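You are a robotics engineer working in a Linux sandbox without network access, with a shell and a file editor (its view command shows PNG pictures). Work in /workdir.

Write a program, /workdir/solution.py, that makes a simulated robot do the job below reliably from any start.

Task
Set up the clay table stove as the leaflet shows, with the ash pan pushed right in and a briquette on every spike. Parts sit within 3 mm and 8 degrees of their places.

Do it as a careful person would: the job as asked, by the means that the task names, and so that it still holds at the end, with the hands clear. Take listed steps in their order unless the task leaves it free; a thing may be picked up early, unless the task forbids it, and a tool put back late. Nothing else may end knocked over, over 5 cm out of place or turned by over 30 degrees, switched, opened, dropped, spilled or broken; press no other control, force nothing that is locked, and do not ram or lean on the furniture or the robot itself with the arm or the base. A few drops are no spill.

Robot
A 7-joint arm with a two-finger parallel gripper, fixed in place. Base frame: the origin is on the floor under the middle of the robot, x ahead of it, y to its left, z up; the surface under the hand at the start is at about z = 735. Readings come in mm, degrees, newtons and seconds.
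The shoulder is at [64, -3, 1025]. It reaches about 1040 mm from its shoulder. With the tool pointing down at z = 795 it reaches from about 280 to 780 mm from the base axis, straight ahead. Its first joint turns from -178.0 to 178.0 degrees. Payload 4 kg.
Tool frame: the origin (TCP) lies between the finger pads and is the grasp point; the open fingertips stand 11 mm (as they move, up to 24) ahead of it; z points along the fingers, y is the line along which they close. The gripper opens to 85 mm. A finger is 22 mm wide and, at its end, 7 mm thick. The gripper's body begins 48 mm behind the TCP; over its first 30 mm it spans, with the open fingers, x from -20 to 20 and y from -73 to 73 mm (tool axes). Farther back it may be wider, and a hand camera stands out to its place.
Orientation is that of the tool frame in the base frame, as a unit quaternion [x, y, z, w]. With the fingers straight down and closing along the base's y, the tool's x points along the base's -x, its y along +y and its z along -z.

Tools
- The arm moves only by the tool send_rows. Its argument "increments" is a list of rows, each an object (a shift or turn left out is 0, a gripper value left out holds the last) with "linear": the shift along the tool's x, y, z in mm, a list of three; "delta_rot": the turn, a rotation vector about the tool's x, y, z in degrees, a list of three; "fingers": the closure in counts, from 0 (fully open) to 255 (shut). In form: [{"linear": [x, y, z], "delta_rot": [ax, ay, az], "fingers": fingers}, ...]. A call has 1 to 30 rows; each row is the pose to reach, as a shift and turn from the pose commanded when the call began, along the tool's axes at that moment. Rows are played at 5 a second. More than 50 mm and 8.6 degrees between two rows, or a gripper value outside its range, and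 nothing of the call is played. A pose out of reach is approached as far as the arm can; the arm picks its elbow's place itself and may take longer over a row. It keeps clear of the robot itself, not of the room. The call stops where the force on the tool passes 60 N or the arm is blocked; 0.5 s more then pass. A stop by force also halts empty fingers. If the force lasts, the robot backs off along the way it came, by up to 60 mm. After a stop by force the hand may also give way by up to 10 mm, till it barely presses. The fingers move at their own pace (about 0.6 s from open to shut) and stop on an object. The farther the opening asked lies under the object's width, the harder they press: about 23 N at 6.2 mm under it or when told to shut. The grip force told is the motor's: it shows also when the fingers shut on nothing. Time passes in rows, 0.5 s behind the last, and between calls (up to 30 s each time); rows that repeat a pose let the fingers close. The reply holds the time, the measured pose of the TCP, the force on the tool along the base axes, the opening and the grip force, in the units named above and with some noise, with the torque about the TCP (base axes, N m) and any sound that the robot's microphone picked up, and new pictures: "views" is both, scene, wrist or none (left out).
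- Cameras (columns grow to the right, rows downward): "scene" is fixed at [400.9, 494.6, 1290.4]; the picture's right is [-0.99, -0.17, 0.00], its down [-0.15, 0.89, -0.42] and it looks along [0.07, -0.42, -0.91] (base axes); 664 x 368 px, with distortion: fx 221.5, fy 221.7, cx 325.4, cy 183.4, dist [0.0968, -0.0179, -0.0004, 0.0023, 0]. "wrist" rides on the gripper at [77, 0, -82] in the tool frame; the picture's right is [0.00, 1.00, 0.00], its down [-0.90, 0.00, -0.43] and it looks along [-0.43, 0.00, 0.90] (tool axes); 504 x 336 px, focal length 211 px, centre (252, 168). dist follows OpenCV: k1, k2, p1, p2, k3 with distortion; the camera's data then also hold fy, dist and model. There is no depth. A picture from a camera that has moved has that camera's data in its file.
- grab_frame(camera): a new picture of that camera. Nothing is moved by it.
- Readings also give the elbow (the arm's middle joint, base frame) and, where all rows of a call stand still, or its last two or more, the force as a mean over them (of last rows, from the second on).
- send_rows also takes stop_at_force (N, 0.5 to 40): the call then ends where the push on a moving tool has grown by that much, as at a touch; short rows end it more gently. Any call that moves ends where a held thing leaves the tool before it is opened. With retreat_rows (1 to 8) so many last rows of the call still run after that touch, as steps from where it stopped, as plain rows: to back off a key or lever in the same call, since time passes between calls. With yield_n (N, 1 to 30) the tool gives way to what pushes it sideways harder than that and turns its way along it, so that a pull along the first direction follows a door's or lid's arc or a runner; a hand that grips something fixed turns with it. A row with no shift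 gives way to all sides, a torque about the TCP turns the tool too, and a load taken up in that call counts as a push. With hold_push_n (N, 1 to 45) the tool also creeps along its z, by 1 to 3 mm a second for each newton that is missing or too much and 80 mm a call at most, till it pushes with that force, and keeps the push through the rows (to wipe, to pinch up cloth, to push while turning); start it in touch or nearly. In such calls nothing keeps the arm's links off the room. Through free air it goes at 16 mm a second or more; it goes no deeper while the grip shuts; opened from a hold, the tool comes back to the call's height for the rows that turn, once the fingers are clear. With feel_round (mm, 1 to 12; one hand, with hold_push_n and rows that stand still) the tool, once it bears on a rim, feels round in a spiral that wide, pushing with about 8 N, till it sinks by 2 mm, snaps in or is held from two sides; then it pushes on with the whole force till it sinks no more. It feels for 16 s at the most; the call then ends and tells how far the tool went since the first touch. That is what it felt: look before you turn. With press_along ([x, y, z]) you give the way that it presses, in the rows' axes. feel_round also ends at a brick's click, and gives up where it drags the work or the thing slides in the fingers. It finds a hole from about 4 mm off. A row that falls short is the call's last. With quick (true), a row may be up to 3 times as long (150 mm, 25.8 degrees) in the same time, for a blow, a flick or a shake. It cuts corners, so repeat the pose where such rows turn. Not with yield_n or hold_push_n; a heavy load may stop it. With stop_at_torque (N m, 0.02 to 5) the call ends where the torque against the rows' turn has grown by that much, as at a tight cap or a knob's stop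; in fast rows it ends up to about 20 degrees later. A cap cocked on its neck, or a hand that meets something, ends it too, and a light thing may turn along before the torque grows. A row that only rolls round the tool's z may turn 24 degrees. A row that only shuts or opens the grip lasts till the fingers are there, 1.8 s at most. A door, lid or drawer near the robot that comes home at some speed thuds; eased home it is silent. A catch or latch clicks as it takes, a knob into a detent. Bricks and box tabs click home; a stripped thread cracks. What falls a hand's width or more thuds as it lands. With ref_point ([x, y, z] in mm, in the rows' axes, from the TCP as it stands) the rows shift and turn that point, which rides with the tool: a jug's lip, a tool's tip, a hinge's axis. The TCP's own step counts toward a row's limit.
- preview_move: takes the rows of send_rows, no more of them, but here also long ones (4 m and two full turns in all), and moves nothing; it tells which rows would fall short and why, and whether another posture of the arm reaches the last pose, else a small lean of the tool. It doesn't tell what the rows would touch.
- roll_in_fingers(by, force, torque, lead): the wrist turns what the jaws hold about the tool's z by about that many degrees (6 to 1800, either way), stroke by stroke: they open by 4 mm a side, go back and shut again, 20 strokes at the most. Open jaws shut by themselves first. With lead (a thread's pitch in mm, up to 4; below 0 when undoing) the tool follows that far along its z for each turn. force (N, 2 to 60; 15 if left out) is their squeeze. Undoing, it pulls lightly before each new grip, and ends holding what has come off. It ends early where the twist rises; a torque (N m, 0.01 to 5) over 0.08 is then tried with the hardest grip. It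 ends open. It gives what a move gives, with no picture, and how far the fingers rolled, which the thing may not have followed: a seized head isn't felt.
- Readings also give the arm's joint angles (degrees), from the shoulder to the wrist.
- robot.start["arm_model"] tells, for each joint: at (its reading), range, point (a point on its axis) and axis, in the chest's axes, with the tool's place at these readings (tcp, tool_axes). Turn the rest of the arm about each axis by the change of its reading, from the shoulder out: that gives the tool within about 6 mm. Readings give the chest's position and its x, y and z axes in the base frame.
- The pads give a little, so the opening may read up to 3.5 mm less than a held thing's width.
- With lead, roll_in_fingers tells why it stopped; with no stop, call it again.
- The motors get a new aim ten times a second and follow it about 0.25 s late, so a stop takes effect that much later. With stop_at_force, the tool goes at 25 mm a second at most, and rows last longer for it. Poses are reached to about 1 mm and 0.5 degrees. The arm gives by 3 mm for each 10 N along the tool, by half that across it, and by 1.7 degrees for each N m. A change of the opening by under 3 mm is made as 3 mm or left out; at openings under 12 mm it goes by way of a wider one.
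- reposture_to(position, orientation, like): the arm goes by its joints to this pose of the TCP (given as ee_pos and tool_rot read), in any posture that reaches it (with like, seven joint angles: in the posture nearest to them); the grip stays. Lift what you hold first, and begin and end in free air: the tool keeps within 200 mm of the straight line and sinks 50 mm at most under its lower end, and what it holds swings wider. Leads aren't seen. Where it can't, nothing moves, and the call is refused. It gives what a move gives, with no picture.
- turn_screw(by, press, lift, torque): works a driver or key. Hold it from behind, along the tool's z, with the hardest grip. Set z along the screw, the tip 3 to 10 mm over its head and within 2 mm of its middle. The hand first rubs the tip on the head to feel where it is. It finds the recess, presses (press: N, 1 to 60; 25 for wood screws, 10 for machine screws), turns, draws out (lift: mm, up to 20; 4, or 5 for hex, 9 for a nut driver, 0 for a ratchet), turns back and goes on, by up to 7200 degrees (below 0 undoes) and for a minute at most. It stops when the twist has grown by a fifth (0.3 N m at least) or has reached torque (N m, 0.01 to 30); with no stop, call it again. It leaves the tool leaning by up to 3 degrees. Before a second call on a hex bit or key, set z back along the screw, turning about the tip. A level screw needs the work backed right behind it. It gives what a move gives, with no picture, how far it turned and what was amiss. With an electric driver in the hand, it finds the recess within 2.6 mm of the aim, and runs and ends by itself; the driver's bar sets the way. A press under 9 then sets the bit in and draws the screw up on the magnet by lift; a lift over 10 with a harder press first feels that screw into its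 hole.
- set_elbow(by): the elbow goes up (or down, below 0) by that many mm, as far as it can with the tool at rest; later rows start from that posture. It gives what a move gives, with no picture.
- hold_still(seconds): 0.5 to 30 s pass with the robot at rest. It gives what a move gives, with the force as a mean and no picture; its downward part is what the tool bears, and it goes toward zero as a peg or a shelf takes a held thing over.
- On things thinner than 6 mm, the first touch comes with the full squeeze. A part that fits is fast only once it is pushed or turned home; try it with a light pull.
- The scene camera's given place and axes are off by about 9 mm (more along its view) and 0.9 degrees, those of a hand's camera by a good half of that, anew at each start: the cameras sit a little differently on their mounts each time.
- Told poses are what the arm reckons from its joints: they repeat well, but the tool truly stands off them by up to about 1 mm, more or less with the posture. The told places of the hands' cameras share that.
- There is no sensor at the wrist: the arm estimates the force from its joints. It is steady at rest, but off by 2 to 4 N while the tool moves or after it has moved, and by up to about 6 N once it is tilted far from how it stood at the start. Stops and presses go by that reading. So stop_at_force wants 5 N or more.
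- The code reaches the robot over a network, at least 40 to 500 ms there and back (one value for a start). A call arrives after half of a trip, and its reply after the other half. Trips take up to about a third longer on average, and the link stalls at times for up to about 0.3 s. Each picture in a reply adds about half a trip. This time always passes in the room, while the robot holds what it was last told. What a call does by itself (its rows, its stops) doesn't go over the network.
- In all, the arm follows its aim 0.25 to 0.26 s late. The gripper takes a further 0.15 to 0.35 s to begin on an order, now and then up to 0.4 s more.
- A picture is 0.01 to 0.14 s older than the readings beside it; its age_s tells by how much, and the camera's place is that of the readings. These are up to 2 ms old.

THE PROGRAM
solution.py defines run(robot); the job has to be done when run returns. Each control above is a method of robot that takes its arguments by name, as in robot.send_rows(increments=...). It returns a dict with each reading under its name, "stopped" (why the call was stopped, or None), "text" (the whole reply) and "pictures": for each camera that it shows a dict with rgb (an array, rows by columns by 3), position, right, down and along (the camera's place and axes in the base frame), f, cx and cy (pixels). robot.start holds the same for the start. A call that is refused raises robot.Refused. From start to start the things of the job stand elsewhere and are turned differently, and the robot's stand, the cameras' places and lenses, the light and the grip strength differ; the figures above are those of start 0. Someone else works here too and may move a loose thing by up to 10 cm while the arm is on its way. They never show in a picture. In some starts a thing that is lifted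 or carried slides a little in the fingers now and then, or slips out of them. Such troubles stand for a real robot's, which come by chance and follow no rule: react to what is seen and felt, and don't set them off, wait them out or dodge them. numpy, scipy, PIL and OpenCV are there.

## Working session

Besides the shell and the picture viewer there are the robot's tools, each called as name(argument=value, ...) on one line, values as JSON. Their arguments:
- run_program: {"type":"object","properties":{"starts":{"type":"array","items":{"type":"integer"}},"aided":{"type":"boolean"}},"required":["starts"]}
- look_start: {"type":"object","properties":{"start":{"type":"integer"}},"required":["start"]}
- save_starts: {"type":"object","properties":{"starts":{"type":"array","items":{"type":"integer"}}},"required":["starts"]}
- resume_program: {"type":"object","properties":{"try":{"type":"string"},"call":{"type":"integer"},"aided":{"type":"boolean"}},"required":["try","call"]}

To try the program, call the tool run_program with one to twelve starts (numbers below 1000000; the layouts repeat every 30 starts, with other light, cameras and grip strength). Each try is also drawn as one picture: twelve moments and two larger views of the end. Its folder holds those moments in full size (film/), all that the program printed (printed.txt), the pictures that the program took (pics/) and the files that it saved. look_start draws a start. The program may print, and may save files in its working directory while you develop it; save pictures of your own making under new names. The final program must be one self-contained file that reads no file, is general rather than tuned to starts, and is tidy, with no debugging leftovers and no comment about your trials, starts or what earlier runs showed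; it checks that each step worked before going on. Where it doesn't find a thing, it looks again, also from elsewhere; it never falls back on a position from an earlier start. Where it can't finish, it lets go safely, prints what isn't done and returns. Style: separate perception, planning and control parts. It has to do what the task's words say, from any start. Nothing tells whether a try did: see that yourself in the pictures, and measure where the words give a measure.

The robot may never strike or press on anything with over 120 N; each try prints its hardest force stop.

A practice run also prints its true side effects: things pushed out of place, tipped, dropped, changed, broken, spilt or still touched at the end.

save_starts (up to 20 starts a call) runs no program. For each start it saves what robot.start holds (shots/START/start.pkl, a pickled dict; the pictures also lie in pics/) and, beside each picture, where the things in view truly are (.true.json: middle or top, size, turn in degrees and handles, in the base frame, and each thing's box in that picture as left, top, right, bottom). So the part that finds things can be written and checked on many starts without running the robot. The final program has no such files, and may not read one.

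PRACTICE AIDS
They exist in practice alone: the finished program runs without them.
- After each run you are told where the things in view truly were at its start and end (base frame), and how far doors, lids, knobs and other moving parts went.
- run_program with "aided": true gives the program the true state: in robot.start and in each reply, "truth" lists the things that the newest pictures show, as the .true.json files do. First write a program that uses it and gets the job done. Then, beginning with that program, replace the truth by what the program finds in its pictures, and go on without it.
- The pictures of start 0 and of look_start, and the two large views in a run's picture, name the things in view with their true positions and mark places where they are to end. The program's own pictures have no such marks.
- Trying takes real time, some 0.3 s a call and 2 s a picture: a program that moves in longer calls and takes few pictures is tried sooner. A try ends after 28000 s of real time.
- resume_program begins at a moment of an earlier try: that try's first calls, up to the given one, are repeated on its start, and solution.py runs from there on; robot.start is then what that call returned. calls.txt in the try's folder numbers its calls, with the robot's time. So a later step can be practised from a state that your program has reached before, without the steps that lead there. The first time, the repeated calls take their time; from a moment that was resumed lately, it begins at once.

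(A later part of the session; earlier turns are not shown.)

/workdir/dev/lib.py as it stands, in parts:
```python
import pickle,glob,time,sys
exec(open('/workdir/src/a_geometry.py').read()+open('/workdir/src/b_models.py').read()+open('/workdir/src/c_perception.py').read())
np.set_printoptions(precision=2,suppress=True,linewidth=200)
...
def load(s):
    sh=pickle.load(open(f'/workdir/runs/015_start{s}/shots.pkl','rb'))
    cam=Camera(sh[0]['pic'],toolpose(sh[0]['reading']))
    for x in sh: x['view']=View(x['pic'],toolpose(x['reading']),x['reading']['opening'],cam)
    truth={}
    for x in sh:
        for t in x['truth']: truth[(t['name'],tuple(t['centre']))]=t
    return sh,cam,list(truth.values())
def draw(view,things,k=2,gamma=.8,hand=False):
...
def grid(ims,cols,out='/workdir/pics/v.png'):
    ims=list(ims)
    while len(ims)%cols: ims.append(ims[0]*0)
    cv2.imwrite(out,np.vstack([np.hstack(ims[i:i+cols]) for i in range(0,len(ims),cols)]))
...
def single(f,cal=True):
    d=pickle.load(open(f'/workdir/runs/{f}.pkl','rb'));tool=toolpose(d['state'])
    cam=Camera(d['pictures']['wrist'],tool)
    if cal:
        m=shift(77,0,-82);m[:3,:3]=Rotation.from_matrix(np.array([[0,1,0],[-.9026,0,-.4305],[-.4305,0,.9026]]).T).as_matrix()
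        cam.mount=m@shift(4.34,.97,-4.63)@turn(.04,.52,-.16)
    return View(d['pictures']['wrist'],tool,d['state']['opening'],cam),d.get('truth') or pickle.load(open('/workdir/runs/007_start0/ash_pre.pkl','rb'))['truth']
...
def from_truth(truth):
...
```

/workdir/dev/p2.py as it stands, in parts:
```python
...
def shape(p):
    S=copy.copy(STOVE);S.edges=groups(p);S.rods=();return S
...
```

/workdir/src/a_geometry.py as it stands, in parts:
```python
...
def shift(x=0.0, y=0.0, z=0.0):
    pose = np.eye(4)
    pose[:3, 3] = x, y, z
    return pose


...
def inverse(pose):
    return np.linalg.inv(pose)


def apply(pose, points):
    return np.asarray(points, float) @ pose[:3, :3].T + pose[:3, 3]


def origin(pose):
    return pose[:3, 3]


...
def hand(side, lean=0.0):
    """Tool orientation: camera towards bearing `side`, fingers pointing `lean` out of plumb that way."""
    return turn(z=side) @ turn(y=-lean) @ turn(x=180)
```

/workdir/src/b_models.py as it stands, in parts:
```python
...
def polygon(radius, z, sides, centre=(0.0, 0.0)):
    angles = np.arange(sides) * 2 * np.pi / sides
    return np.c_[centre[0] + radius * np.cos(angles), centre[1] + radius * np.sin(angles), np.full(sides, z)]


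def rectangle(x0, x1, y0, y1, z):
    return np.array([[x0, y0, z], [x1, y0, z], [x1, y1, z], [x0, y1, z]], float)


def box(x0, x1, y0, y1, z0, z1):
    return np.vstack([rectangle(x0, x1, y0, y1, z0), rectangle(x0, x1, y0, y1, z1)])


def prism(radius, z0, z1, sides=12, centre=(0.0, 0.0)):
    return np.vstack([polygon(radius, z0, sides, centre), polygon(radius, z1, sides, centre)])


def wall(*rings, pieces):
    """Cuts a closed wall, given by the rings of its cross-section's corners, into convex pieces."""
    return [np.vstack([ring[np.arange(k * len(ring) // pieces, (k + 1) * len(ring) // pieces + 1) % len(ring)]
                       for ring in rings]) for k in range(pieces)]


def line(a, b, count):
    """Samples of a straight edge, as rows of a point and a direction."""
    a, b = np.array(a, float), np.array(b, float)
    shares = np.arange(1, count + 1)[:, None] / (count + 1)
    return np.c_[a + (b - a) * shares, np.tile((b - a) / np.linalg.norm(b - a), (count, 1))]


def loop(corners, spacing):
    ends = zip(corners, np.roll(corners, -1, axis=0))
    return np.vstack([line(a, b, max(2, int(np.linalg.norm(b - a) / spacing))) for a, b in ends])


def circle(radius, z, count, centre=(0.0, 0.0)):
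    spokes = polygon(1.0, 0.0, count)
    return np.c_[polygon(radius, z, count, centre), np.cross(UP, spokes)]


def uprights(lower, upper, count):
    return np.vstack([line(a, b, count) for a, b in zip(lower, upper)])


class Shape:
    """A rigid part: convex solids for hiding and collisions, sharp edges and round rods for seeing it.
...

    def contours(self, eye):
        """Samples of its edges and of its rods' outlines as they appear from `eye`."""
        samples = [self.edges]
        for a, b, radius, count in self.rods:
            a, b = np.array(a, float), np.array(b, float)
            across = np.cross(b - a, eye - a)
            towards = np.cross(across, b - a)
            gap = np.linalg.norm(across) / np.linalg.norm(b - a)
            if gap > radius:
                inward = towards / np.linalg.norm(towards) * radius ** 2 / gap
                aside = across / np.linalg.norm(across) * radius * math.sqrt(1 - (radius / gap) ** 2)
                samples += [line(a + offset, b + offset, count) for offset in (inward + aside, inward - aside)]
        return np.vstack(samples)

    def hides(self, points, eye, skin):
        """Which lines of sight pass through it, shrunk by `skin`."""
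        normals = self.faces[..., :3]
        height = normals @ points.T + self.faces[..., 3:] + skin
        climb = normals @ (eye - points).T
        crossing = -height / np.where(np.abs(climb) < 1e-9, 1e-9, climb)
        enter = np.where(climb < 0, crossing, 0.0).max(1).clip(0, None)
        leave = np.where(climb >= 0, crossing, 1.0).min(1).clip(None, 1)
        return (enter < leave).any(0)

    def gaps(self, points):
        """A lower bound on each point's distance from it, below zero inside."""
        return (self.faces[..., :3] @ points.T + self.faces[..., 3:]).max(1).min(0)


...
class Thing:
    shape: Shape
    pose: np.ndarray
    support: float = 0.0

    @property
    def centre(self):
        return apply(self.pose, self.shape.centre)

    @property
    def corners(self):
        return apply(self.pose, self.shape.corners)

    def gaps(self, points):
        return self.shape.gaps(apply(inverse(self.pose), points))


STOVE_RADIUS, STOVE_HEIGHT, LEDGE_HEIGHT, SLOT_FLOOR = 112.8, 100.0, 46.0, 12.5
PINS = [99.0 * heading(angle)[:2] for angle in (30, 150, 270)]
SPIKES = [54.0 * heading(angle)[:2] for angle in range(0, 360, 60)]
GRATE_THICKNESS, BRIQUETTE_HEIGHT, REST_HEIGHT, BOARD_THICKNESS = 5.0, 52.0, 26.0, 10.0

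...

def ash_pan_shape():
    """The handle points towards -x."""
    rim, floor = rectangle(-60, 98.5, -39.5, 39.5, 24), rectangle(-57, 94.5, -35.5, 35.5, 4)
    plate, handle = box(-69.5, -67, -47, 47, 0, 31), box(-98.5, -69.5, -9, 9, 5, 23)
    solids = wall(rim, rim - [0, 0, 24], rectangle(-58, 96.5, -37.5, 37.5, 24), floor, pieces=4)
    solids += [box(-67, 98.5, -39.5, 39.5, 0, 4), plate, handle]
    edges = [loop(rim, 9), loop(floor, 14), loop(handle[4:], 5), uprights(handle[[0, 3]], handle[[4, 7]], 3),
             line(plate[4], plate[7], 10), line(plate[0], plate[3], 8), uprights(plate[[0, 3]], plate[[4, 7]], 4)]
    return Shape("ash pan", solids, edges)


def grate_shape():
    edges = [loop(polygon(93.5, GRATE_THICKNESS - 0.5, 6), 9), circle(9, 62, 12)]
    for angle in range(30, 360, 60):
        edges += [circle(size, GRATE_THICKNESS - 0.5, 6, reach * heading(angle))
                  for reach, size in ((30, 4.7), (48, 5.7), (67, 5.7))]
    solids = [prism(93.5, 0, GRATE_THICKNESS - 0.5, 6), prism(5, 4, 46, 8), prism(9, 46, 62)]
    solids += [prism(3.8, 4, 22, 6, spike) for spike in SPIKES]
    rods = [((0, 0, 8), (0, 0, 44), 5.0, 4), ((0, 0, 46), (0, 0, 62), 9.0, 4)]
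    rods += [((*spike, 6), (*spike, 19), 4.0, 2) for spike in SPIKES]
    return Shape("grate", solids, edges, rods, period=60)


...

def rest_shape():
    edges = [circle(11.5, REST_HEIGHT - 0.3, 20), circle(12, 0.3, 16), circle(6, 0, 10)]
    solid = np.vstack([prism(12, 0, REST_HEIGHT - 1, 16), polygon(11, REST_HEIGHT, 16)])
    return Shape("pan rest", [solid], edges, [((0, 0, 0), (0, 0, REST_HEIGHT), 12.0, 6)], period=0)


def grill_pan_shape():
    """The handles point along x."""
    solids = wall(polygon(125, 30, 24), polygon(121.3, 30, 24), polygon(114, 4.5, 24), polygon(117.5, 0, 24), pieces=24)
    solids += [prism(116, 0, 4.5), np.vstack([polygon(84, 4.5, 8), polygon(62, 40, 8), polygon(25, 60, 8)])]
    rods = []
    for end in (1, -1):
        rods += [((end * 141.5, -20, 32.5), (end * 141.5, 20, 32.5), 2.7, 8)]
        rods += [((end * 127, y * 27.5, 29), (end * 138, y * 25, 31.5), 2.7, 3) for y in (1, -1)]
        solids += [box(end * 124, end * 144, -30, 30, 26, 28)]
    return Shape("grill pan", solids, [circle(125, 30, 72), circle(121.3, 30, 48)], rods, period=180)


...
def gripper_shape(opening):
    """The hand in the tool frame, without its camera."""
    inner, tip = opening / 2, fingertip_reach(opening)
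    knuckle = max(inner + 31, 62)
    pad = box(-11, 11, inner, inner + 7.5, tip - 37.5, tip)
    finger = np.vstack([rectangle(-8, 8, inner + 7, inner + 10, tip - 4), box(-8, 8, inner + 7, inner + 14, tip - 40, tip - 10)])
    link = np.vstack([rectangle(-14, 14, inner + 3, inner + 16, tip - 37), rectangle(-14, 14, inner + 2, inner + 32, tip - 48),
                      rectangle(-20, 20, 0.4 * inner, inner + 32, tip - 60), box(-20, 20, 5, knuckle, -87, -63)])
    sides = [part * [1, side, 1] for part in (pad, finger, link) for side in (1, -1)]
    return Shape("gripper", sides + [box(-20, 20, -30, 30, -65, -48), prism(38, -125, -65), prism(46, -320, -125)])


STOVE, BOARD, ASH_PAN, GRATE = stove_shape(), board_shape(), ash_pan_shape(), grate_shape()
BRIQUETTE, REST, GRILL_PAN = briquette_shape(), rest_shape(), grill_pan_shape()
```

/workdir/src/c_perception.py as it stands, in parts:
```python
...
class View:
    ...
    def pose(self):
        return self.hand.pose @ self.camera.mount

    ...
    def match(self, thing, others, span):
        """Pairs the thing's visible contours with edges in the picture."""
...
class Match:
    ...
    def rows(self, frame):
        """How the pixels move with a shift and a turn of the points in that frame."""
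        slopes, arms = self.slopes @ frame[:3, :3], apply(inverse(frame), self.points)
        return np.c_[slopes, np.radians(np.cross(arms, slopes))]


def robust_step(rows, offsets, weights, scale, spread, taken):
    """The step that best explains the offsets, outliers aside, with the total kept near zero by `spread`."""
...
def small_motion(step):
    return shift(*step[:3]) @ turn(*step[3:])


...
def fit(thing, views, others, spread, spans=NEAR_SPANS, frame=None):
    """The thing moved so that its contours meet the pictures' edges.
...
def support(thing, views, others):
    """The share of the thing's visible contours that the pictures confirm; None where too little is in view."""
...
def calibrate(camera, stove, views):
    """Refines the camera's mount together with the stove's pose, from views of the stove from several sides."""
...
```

View /workdir/pics/v.png

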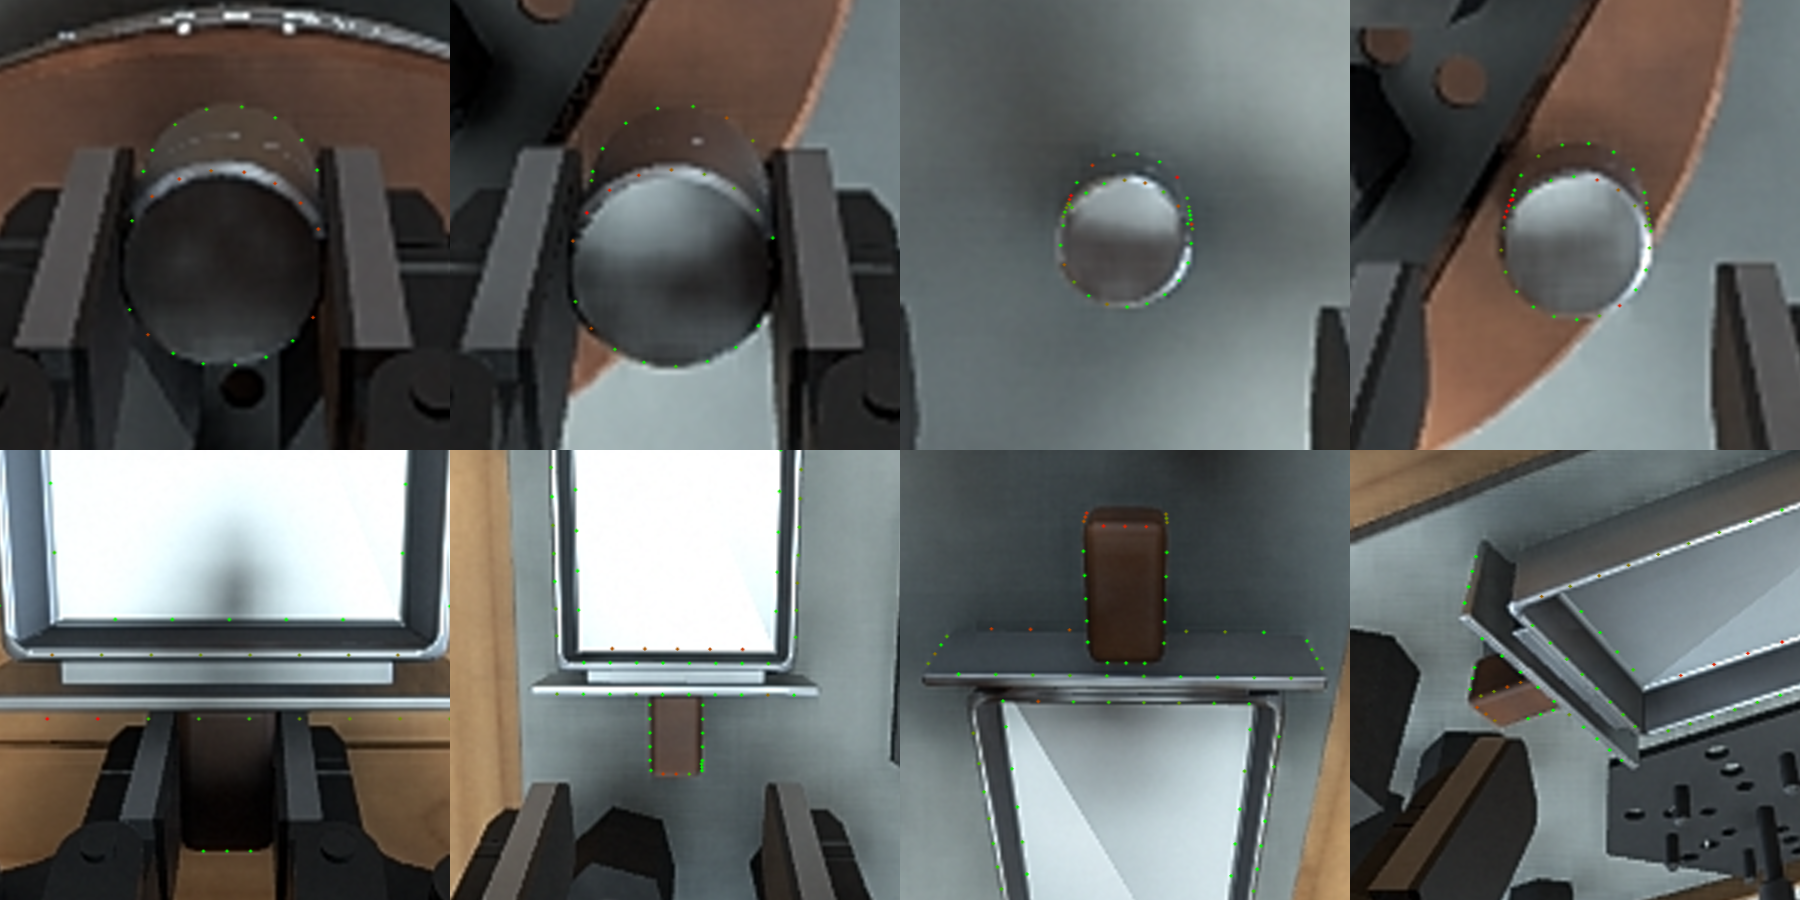

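```bash
cd /workdir/dev; cat > tune.py <<'E'
from lib import *
def tune(build,p,K,data,spread,its=10,span=1.5):
    """data: list of [thing, views, others]"""
    for it in range(its):
        S=build(p);Ds=[build({**p,k:p[k]+.01}) for k in K];A=[];B=[];W=[]
        for i,(t,vs,oth) in enumerate(data):
            t.shape=S
            for v in vs:
                m=v.match(t,oth,span if it>2 else span*1.5)
                if m is None: continue
                eye=apply(inverse(t.pose),origin(v.pose));C=S.contours(eye)[:,:3]
                loc=apply(inverse(t.pose),m.points);idx=np.linalg.norm(loc[:,None]-C[None],axis=2).argmin(1)
                r=np.zeros((len(idx),len(K)+6*len(data)))
                for j,D in enumerate(Ds): r[:,j]=(m.slopes*((D.contours(eye)[:,:3]-C)[idx]*100@t.pose[:3,:3].T)).sum(1)
                r[:,len(K)+6*i:len(K)+6*i+6]=m.rows(shift(*t.centre));A.append(r);B.append(m.offsets);W.append(m.distinct)
        sp=np.r_[[1]*len(K),np.tile(spread,len(data))]
        x=robust_step(np.vstack(A),np.concatenate(B),np.concatenate(W),.35,sp,sp*0)
        for j,k in enumerate(K): p[k]+=x[j]
        for i,(t,vs,oth) in enumerate(data):
            f=shift(*t.centre);t.pose=f@small_motion(x[len(K)+6*i:][:6])@inverse(f)@t.pose
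    print({k:round(float(p[k]),2) for k in K},np.median(abs(np.concatenate(B))).round(3),np.mean([support(*d) or 0 for d in data]).round(3))
    return p
def gather(S):
    data=[]
    for s in (2,35,67,16,59,80,3):
        sh,cam,truth=load(s);T=from_truth(truth);st=[t for t in T if t.shape is STOVE][0];p0=origin(st.pose).copy()
        calibrate(cam,st,[x['view'] for x in sh if x['tag']!='close'])
        for t in T:
            if t is not st: t.pose=shift(*(origin(st.pose)-p0))@t.pose
        for t in T:
            if t.shape is S and t.t['tilt']<1:
                vs=[x['view'] for x in sh if np.linalg.norm(origin(x['view'].pose)-t.centre)<400]
                data.append([t,vs,[o for o in T if o is not t]])
    return data
def singles(S,names,group=False):
    data=[]
    for f in names:
        v,tr=single(f);T=from_truth(tr)
        t=min([t for t in T if t.shape is S],key=lambda t:np.linalg.norm(t.centre-origin(v.hand.pose)))
        if group and data: data[0][1].append(v)
        else: data.append([t,[v],[x for x in T if x is not t]])
    return data
if __name__=='__main__':
    def ash(p):
        rim,floor=rectangle(p['r0'],p['r1'],-p['rw'],p['rw'],p['rz']),rectangle(p['f0'],p['f1'],-p['fw'],p['fw'],p['fz'])
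        plate,handle=box(p['p0'],p['p1'],-p['pw'],p['pw'],0,p['pz']),box(p['h0'],p['p0'],-p['hw'],p['hw'],5,p['hz'])
        inner=rim+[[1,1,0],[-1,1,0],[-1,-1,0],[1,-1,0]]
        solids=wall(rim,floor*[1,1,0]+(rim-inner)*1.5,inner,floor,pieces=4)+[box(-57,94,-35,35,0,p['fz']),plate,handle]
        R=lambda P,n:np.vstack([line(a,b,k) for a,b,k in zip(P,np.roll(P,-1,0),n)])
        edges=[R(floor,(14,8,14,8)),R(handle[4:],(5,0,5,3)),line(plate[4],plate[7],10),line(plate[5],plate[6],10),uprights(plate[[0,3]],plate[[4,7]],4)]
        rods=[(a,b,p['rr'],k) for a,b,k in zip(rim,np.roll(rim,-1,0),(12,6,12,6))]
        return Shape('ash pan',solids,edges,rods)
    d=gather(ASH_PAN)+singles(ASH_PAN,['006_start0/ash_'+c for c in 'abcd']+['007_start0/ash_pre'],True)+singles(ASH_PAN,['007_start0/ash_front','007_start0/ash_lift'])
    p=dict(r0=-60,r1=97.5,rw=39,rz=23.5,rr=1.1,f0=-58,f1=94.5,fw=35.5,fz=3,p0=-69,p1=-67,pw=47,pz=31,h0=-98.5,hw=9,hz=23)
    p=tune(ash,p,list(p),d,(.3,.3,.05,.01,.01,.5),20,1.2)
    ims=[]
    for t,vs,o in d[-3:]:
        for v in vs: ims.append(draw(v,[t],1.5,1)[:,100:660])
    grid(ims[:6],3)
    def rest(p):
        edges=[circle(p['r1'],26,20),circle(p['r'],p['zc'],20),circle(p['r'],p['zb'],16),circle(6,0,10)]
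        return Shape('pan rest',[np.vstack([prism(p['r'],0,p['zc'],16),polygon(p['r1'],26,16)])],edges,[((0,0,0),(0,0,25),p['r'],6)],0)
    d=singles(REST,[f'009_start0/r{i}_{w}' for i in range(3) for w in('pre','lift','over','done')])
    for t,vs,o in d: t.pose=fit(t,vs,o,(3,3,.1,.01,.01,.01)).pose
    p=tune(rest,dict(r1=11,r=12,zc=24.8,zb=.3),['r1','r','zc','zb'],d,(.5,.5,.03,.01,.01,.01),20,1.)
E
python tune.py
```

```text
{'r0': -59.82, 'r1': 97.69, 'rw': 38.47, 'rz': 23.48, 'rr': 0.76, 'f0': -57.59, 'f1': 94.97, 'fw': 35.49, 'fz': 6.12, 'p0': -68.92, 'p1': -66.13, 'pw': 46.48, 'pz': 30.91, 'h0': -98.07, 'hw': 9.08, 'hz': 23.19} 0.259 0.754
{'r1': 11.02, 'r': 11.96, 'zc': 24.16, 'zb': -0.56} 0.199 0.816
```

View /workdir/pics/v.png

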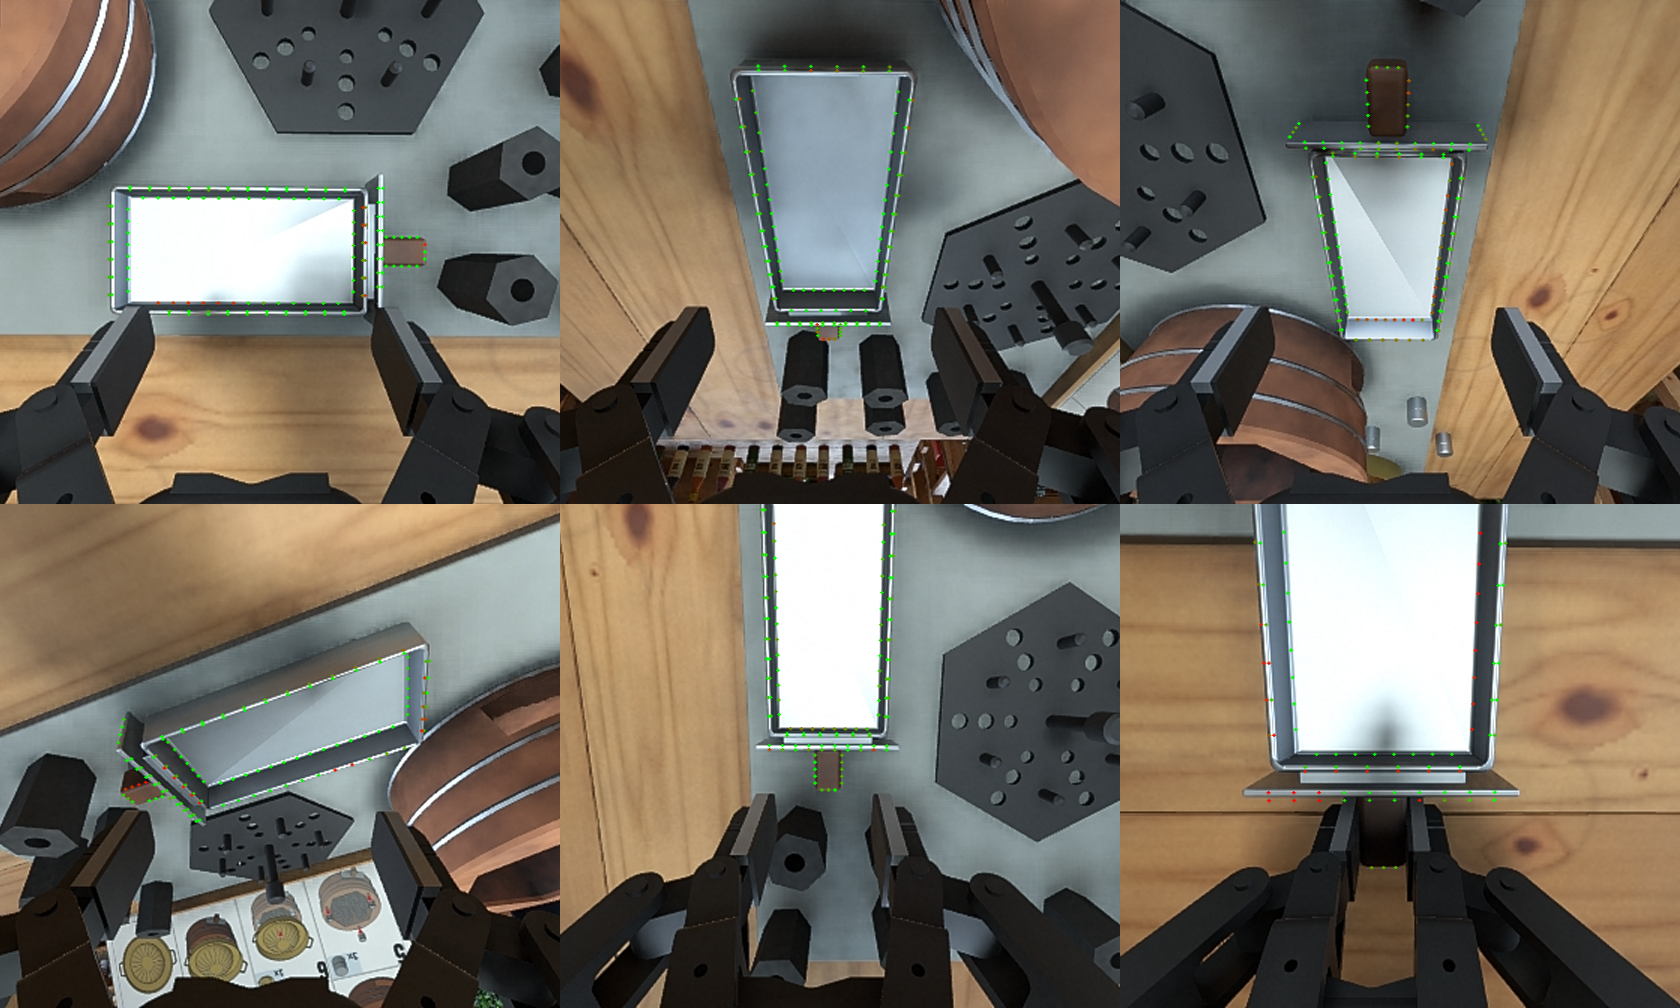

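```bash
cd /workdir/dev; sed -i "s/<400\]/<300]/; s/p0=-69,p1=-67,pw=47,pz=31/p0=-68,p1=-66.2,pw=47,pz=30/; s/fw=35.5,fz=3/fw=36,fz=2/; s/rw=39,rz=23.5,rr=1.1/rw=38.7,rz=23.5,rr=1.1/" tune.py; sed -i "s/d=gather(ASH_PAN)+singles/d=[x for x in gather(ASH_PAN) if x[1]]+singles/; s/\['007_start0\/ash_front','007_start0\/ash_lift'\]/['007_start0\/ash_front','007_start0\/ash_lift','007_start0\/ash_grip','007_start0\/ash_at']/" tune.py; python tune.py
```

```text
{'r0': -60.23, 'r1': 96.77, 'rw': 38.5, 'rz': 23.28, 'rr': 0.65, 'f0': -57.49, 'f1': 95.96, 'fw': 35.7, 'fz': 3.51, 'p0': -68.76, 'p1': -66.25, 'pw': 46.63, 'pz': 30.44, 'h0': -98.36, 'hw': 8.77, 'hz': 23.55} 0.241 0.819
{'r1': 11.02, 'r': 11.96, 'zc': 24.16, 'zb': -0.56} 0.199 0.816
```

```bash
cd /workdir; python - <<'E'
s=open('src/b_models.py').read()
a=s.index('def ash_pan_shape'); b=s.index('def grate_shape')
s=s[:a]+'''def ash_pan_shape():
    """The handle points towards -x."""
    rim, floor = rectangle(-60, 97.2, -38.5, 38.5, 23.4), rectangle(-57.5, 95.5, -35.7, 35.7, 3.5)
    plate, handle = box(-68.5, -66.2, -46.6, 46.6, 0, 30.5), box(-98.3, -68.5, -9, 9, 5, 23.3)
    solids = wall(rim, rectangle(-59, 97, -37.2, 37.2, 0), rectangle(-59, 96.2, -37.5, 37.5, 23.4), floor, pieces=4)
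    solids += [box(-66, 95, -35, 35, 0, 3.5), plate, handle]
    edges = [loop(floor, 10), loop(handle[4:], 5), line(plate[4], plate[7], 10), line(plate[5], plate[6], 10),
             uprights(plate[[0, 3]], plate[[4, 7]], 4)]
    rods = [(rim[k], rim[(k + 1) % 4], 0.8, (10, 5)[k % 2]) for k in range(4)]
    return Shape("ash pan", solids, edges, rods)


'''+s[b:]
a=s.index('def rest_shape'); b=s.index('def grill_pan_shape')
s=s[:a]+'''def rest_shape():
    edges = [circle(11, REST_HEIGHT, 18), circle(12, 24.5, 18), circle(12, 0, 18), circle(6, 0, 12)]
    solid = np.vstack([prism(12, 0, 24.5, 18), polygon(11, REST_HEIGHT, 18)])
    return Shape("pan rest", [solid], edges, [((0, 0, 0), (0, 0, 24.5), 12.0, 5)], period=0)


'''+s[b:]
s+='''KIT = {GRILL_PAN: 1, GRATE: 1, ASH_PAN: 1, BRIQUETTE: len(SPIKES), REST: len(PINS)}

# Unseen bodies in the stove's frame: the table, the space behind the board, and the ash pan's way into its slot.
TABLE = Shape("table", [box(-900, 900, -1200, 1200, -60, -BOARD_THICKNESS)])
BACKDROP = Shape("backdrop", [np.vstack([rectangle(140, 400, -700, 700, -10), rectangle(295, 400, -700, 700, 270)])])
RUNWAY = Shape("runway", [box(-340, -100, -54, 54, 8, 150)])
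'''
open('src/b_models.py','w').write(s)

s=open('src/b_models.py').read()
s=s.replace('''    support: float = 0.0

    @property
    def centre''','''    support: float = 0.0
    evidence: float = 0.0

    @property
    def centre''')
s=s.replace('''        return self.shape.gaps(apply(inverse(self.pose), points))
''','''        return self.shape.gaps(apply(inverse(self.pose), points))

    def gap_to(self, other):
        if np.linalg.norm(self.centre - other.centre) > self.shape.radius + other.shape.radius + 60:
            return 60.0
        return min(a.gaps(apply(b.pose, b.shape.skin)).min() for a, b in ((self, other), (other, self)))
''')
s=s.replace('''    def contours(self, eye):''','''    @functools.cached_property
    def skin(self):
        """Points spread over and through its solids."""
        shares = np.linspace(0, 1, 7)[:, None, None, None]
        points = np.vstack([(solid[:, None] * shares + solid * (1 - shares)).reshape(-1, 3) for solid in self.solids])
        spacing = np.where(np.linalg.norm(points, axis=1, keepdims=True) < 70, 5, 14)
        _, first = np.unique(np.c_[np.round(points / spacing), spacing], axis=0, return_index=True)
        return np.vstack([self.corners, points[first]])

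    def contours(self, eye):''')
s=s.replace('''    def hides(self, points, eye, skin):
        """Which lines of sight pass through it, shrunk by `skin`."""''','''    def hides(self, points, eye, shrink):
        """Which lines of sight pass through it, made smaller by `shrink` all round."""''').replace("self.faces[..., 3:] + skin","self.faces[..., 3:] + shrink")
s=s.replace('''    """The hand in the tool frame, without its camera."""''','''    """The hand in the tool frame: six solids for the fingers, then palm, body, wrist and camera."""''')
s=s.replace('''    return Shape("gripper", sides + [box(-20, 20, -30, 30, -65, -48), prism(38, -125, -65), prism(46, -320, -125)])''','''    body = [box(-20, 20, -30, 30, -65, -48), prism(38, -125, -65), prism(46, -260, -125), box(38, 108, -26, 26, -125, -76)]
    return Shape("gripper", sides + body)''')
open('src/b_models.py','w').write(s)
E
grep -n "skin" src/*.py; python - <<'E'
import pickle,json,glob,numpy as np
seen=set()
for s in range(30):
    d=pickle.load(open(f'/workdir/shots/{s}/start.pkl','rb'))
    T={}
    for f in glob.glob(f'/workdir/shots/{s}/pics/*.true.json'):
        j=json.load(open(f)); j=j if isinstance(j,list) else j.get('things',j)
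        for t in j: T[(t['name'],tuple(t.get('centre',t.get('middle',[0]))))]=t
    if s==0: print(list(T.values())[:2])
    print(s,d['chest position'],len(T),end=' | ')
E
head -c 1500 all.txt
```

```text
src/b_models.py:69:    def skin(self):
src/b_models.py:127:        return min(a.gaps(apply(b.pose, b.shape.skin)).min() for a, b in ((self, other), (other, self)))
src/c_perception.py:42:        for blocker, skin in [(thing, 0.4), (self.hand, -1.0)] + [(other, 0.4) for other in others]:
src/c_perception.py:47:                shown[shown] = ~blocker.shape.hides(apply(local, points[shown]), apply(local, eye), skin)
[{'name': 'ash pan', 'centre': [540.0, 111.0, 760.0], 'size': [94.0, 197.0, 31.0], 'yaw': 0.0, 'tilt': 0, 'foot_top_z': [745.0, 776.0], 'box': [281, 106, 323, 167]}, {'name': 'spiked grate', 'centre': [702.0, 59.0, 776.0], 'size': [162.0, 187.0, 62.0], 'yaw': -60.0, 'tilt': 0, 'foot_top_z': [745.0, 807.0], 'box': [224, 92, 286, 137]}]
0 [-0.0, 0.0, 1024.9] 12 | 1 [0.0, -0.0, 1024.9] 12 | 2 [-0.1, -0.0, 1024.7] 12 | 3 [-0.0, -0.1, 1024.8] 13 | 4 [-0.1, 0.0, 1024.9] 12 | 5 [-0.1, -0.1, 1024.8] 12 | 6 [0.0, -0.1, 1024.9] 14 | 7 [-0.0, -0.2, 1024.7] 14 | 8 [0.1, -0.0, 1024.8] 14 | 9 [-0.1, 0.2, 1024.7] 14 | 10 [0.0, -0.0, 1024.7] 14 | 11 [0.2, -0.0, 1024.9] 14 | 12 [0.1, 0.0, 1024.8] 13 | 13 [0.1, 0.1, 1025.0] 14 | 14 [-0.1, 0.0, 1024.7] 12 | 15 [-0.0, -0.1, 1024.8] 12 | 16 [0.1, -0.2, 1024.8] 12 | 17 [-0.1, -0.2, 1024.8] 14 | 18 [0.2, 0.0, 1024.8] 12 | 19 [-0.1, -0.0, 1024.8] 12 | 20 [-0.0, -0.2, 1024.9] 14 | 21 [-0.0, -0.0, 1024.8] 12 | 22 [0.1, -0.1, 1024.7] 12 | 23 [-0.0, -0.1, 1024.8] 13 | 24 [-0.1, -0.0, 1024.8] 14 | 25 [-0.0, 0.0, 1024.7] 12 | 26 [-0.0, 0.1, 1024.9] 12 | 27 [0.1, 0.0, 1024.7] 14 | 28 [0.1, -0.1, 1024.9] 14 | 29 [-0.0, 0.1, 1024.8] 12 | 0 [297.7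, 350.1, 1036.7] [0.0, 1.0, 0.0, 0.0] [ 400.9  494.6 1290.4] [ 0.0718 -0.4183 -0.9055] 221.5 (368, 664, 3) 210.9 (336, 504, 3) [-0.0, 0.0, 1024.9] None
     ash pan [540.0, 111.0, 760.0] [94.0, 197.0, 31.0] 0.0 0
     spiked grate [702.0, 59.0, 776.0] [162.0, 187.0, 62.0] -60.0 0
     short charcoal briquette [506.0, -113.0, 771.0] [35.0, 40.0, 52.0] 32.0 0
     short charcoal briquette [595.0, -96.0, 771.0] [35.0, 40.0, 52.0] -79.0 0
     short charcoal briquette [665.0, -96.0, 771.0] [35.0, 40.0, 52.0] -68.0 0
     short charcoal briquette [735.0, -96.0, 771.0] [35.0, 40.0, 52.0] -57.0 0
     short charcoal briquette [520.0, -26.0, 771.0] [35.0, 40.0, 52.0] -46.0 0
     short charcoal briquette [588.0, -31.0, 771.0] [35.0, 40.0, 52.0] -35.0 0
     pan rest [566.0, 461.0, 758.0] [24.0, 24.0, 26.0] 67.0 0
     pan rest [460.0, 510.0, 748.0] [24.0, 24.0, 26.0] 141.0 0
     pan rest [508.0, 372.0, 758.0] [24.0, 24.0, 26.0] -90.0 0
     domed grill pan [635.0, 660.0, 775.0] [290.0, 252.0, 60.0] -90.0 0
1 [319.6, 330.7, 1097.6] [0.0, 1.0, 0.0, 0.0] [ 402.1  643.3 1291.3] [ 0.1641 -0.5266 -0.8341] 185.5 (368, 664, 3) 210.9 (336, 504, 3) [0.0, -0.0, 1024.9] None
     ash pan [590.0, 111.0, 760.0] [94.0, 197.0, 31.0] 0.0 0
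     spiked grate [752.0, 59.0, 776.0] [162.0, 187.0, 62.0] -60.0 0
     short charcoal briquette [575.0, -96.0, 771.0] [35.0, 40.0, 52.0] -90.0 0
     short charcoal briquette [645.0, -96.0, 771.0] [35.0, 40.0, 52.0] -79.0 0
     short charcoal briquette 
```

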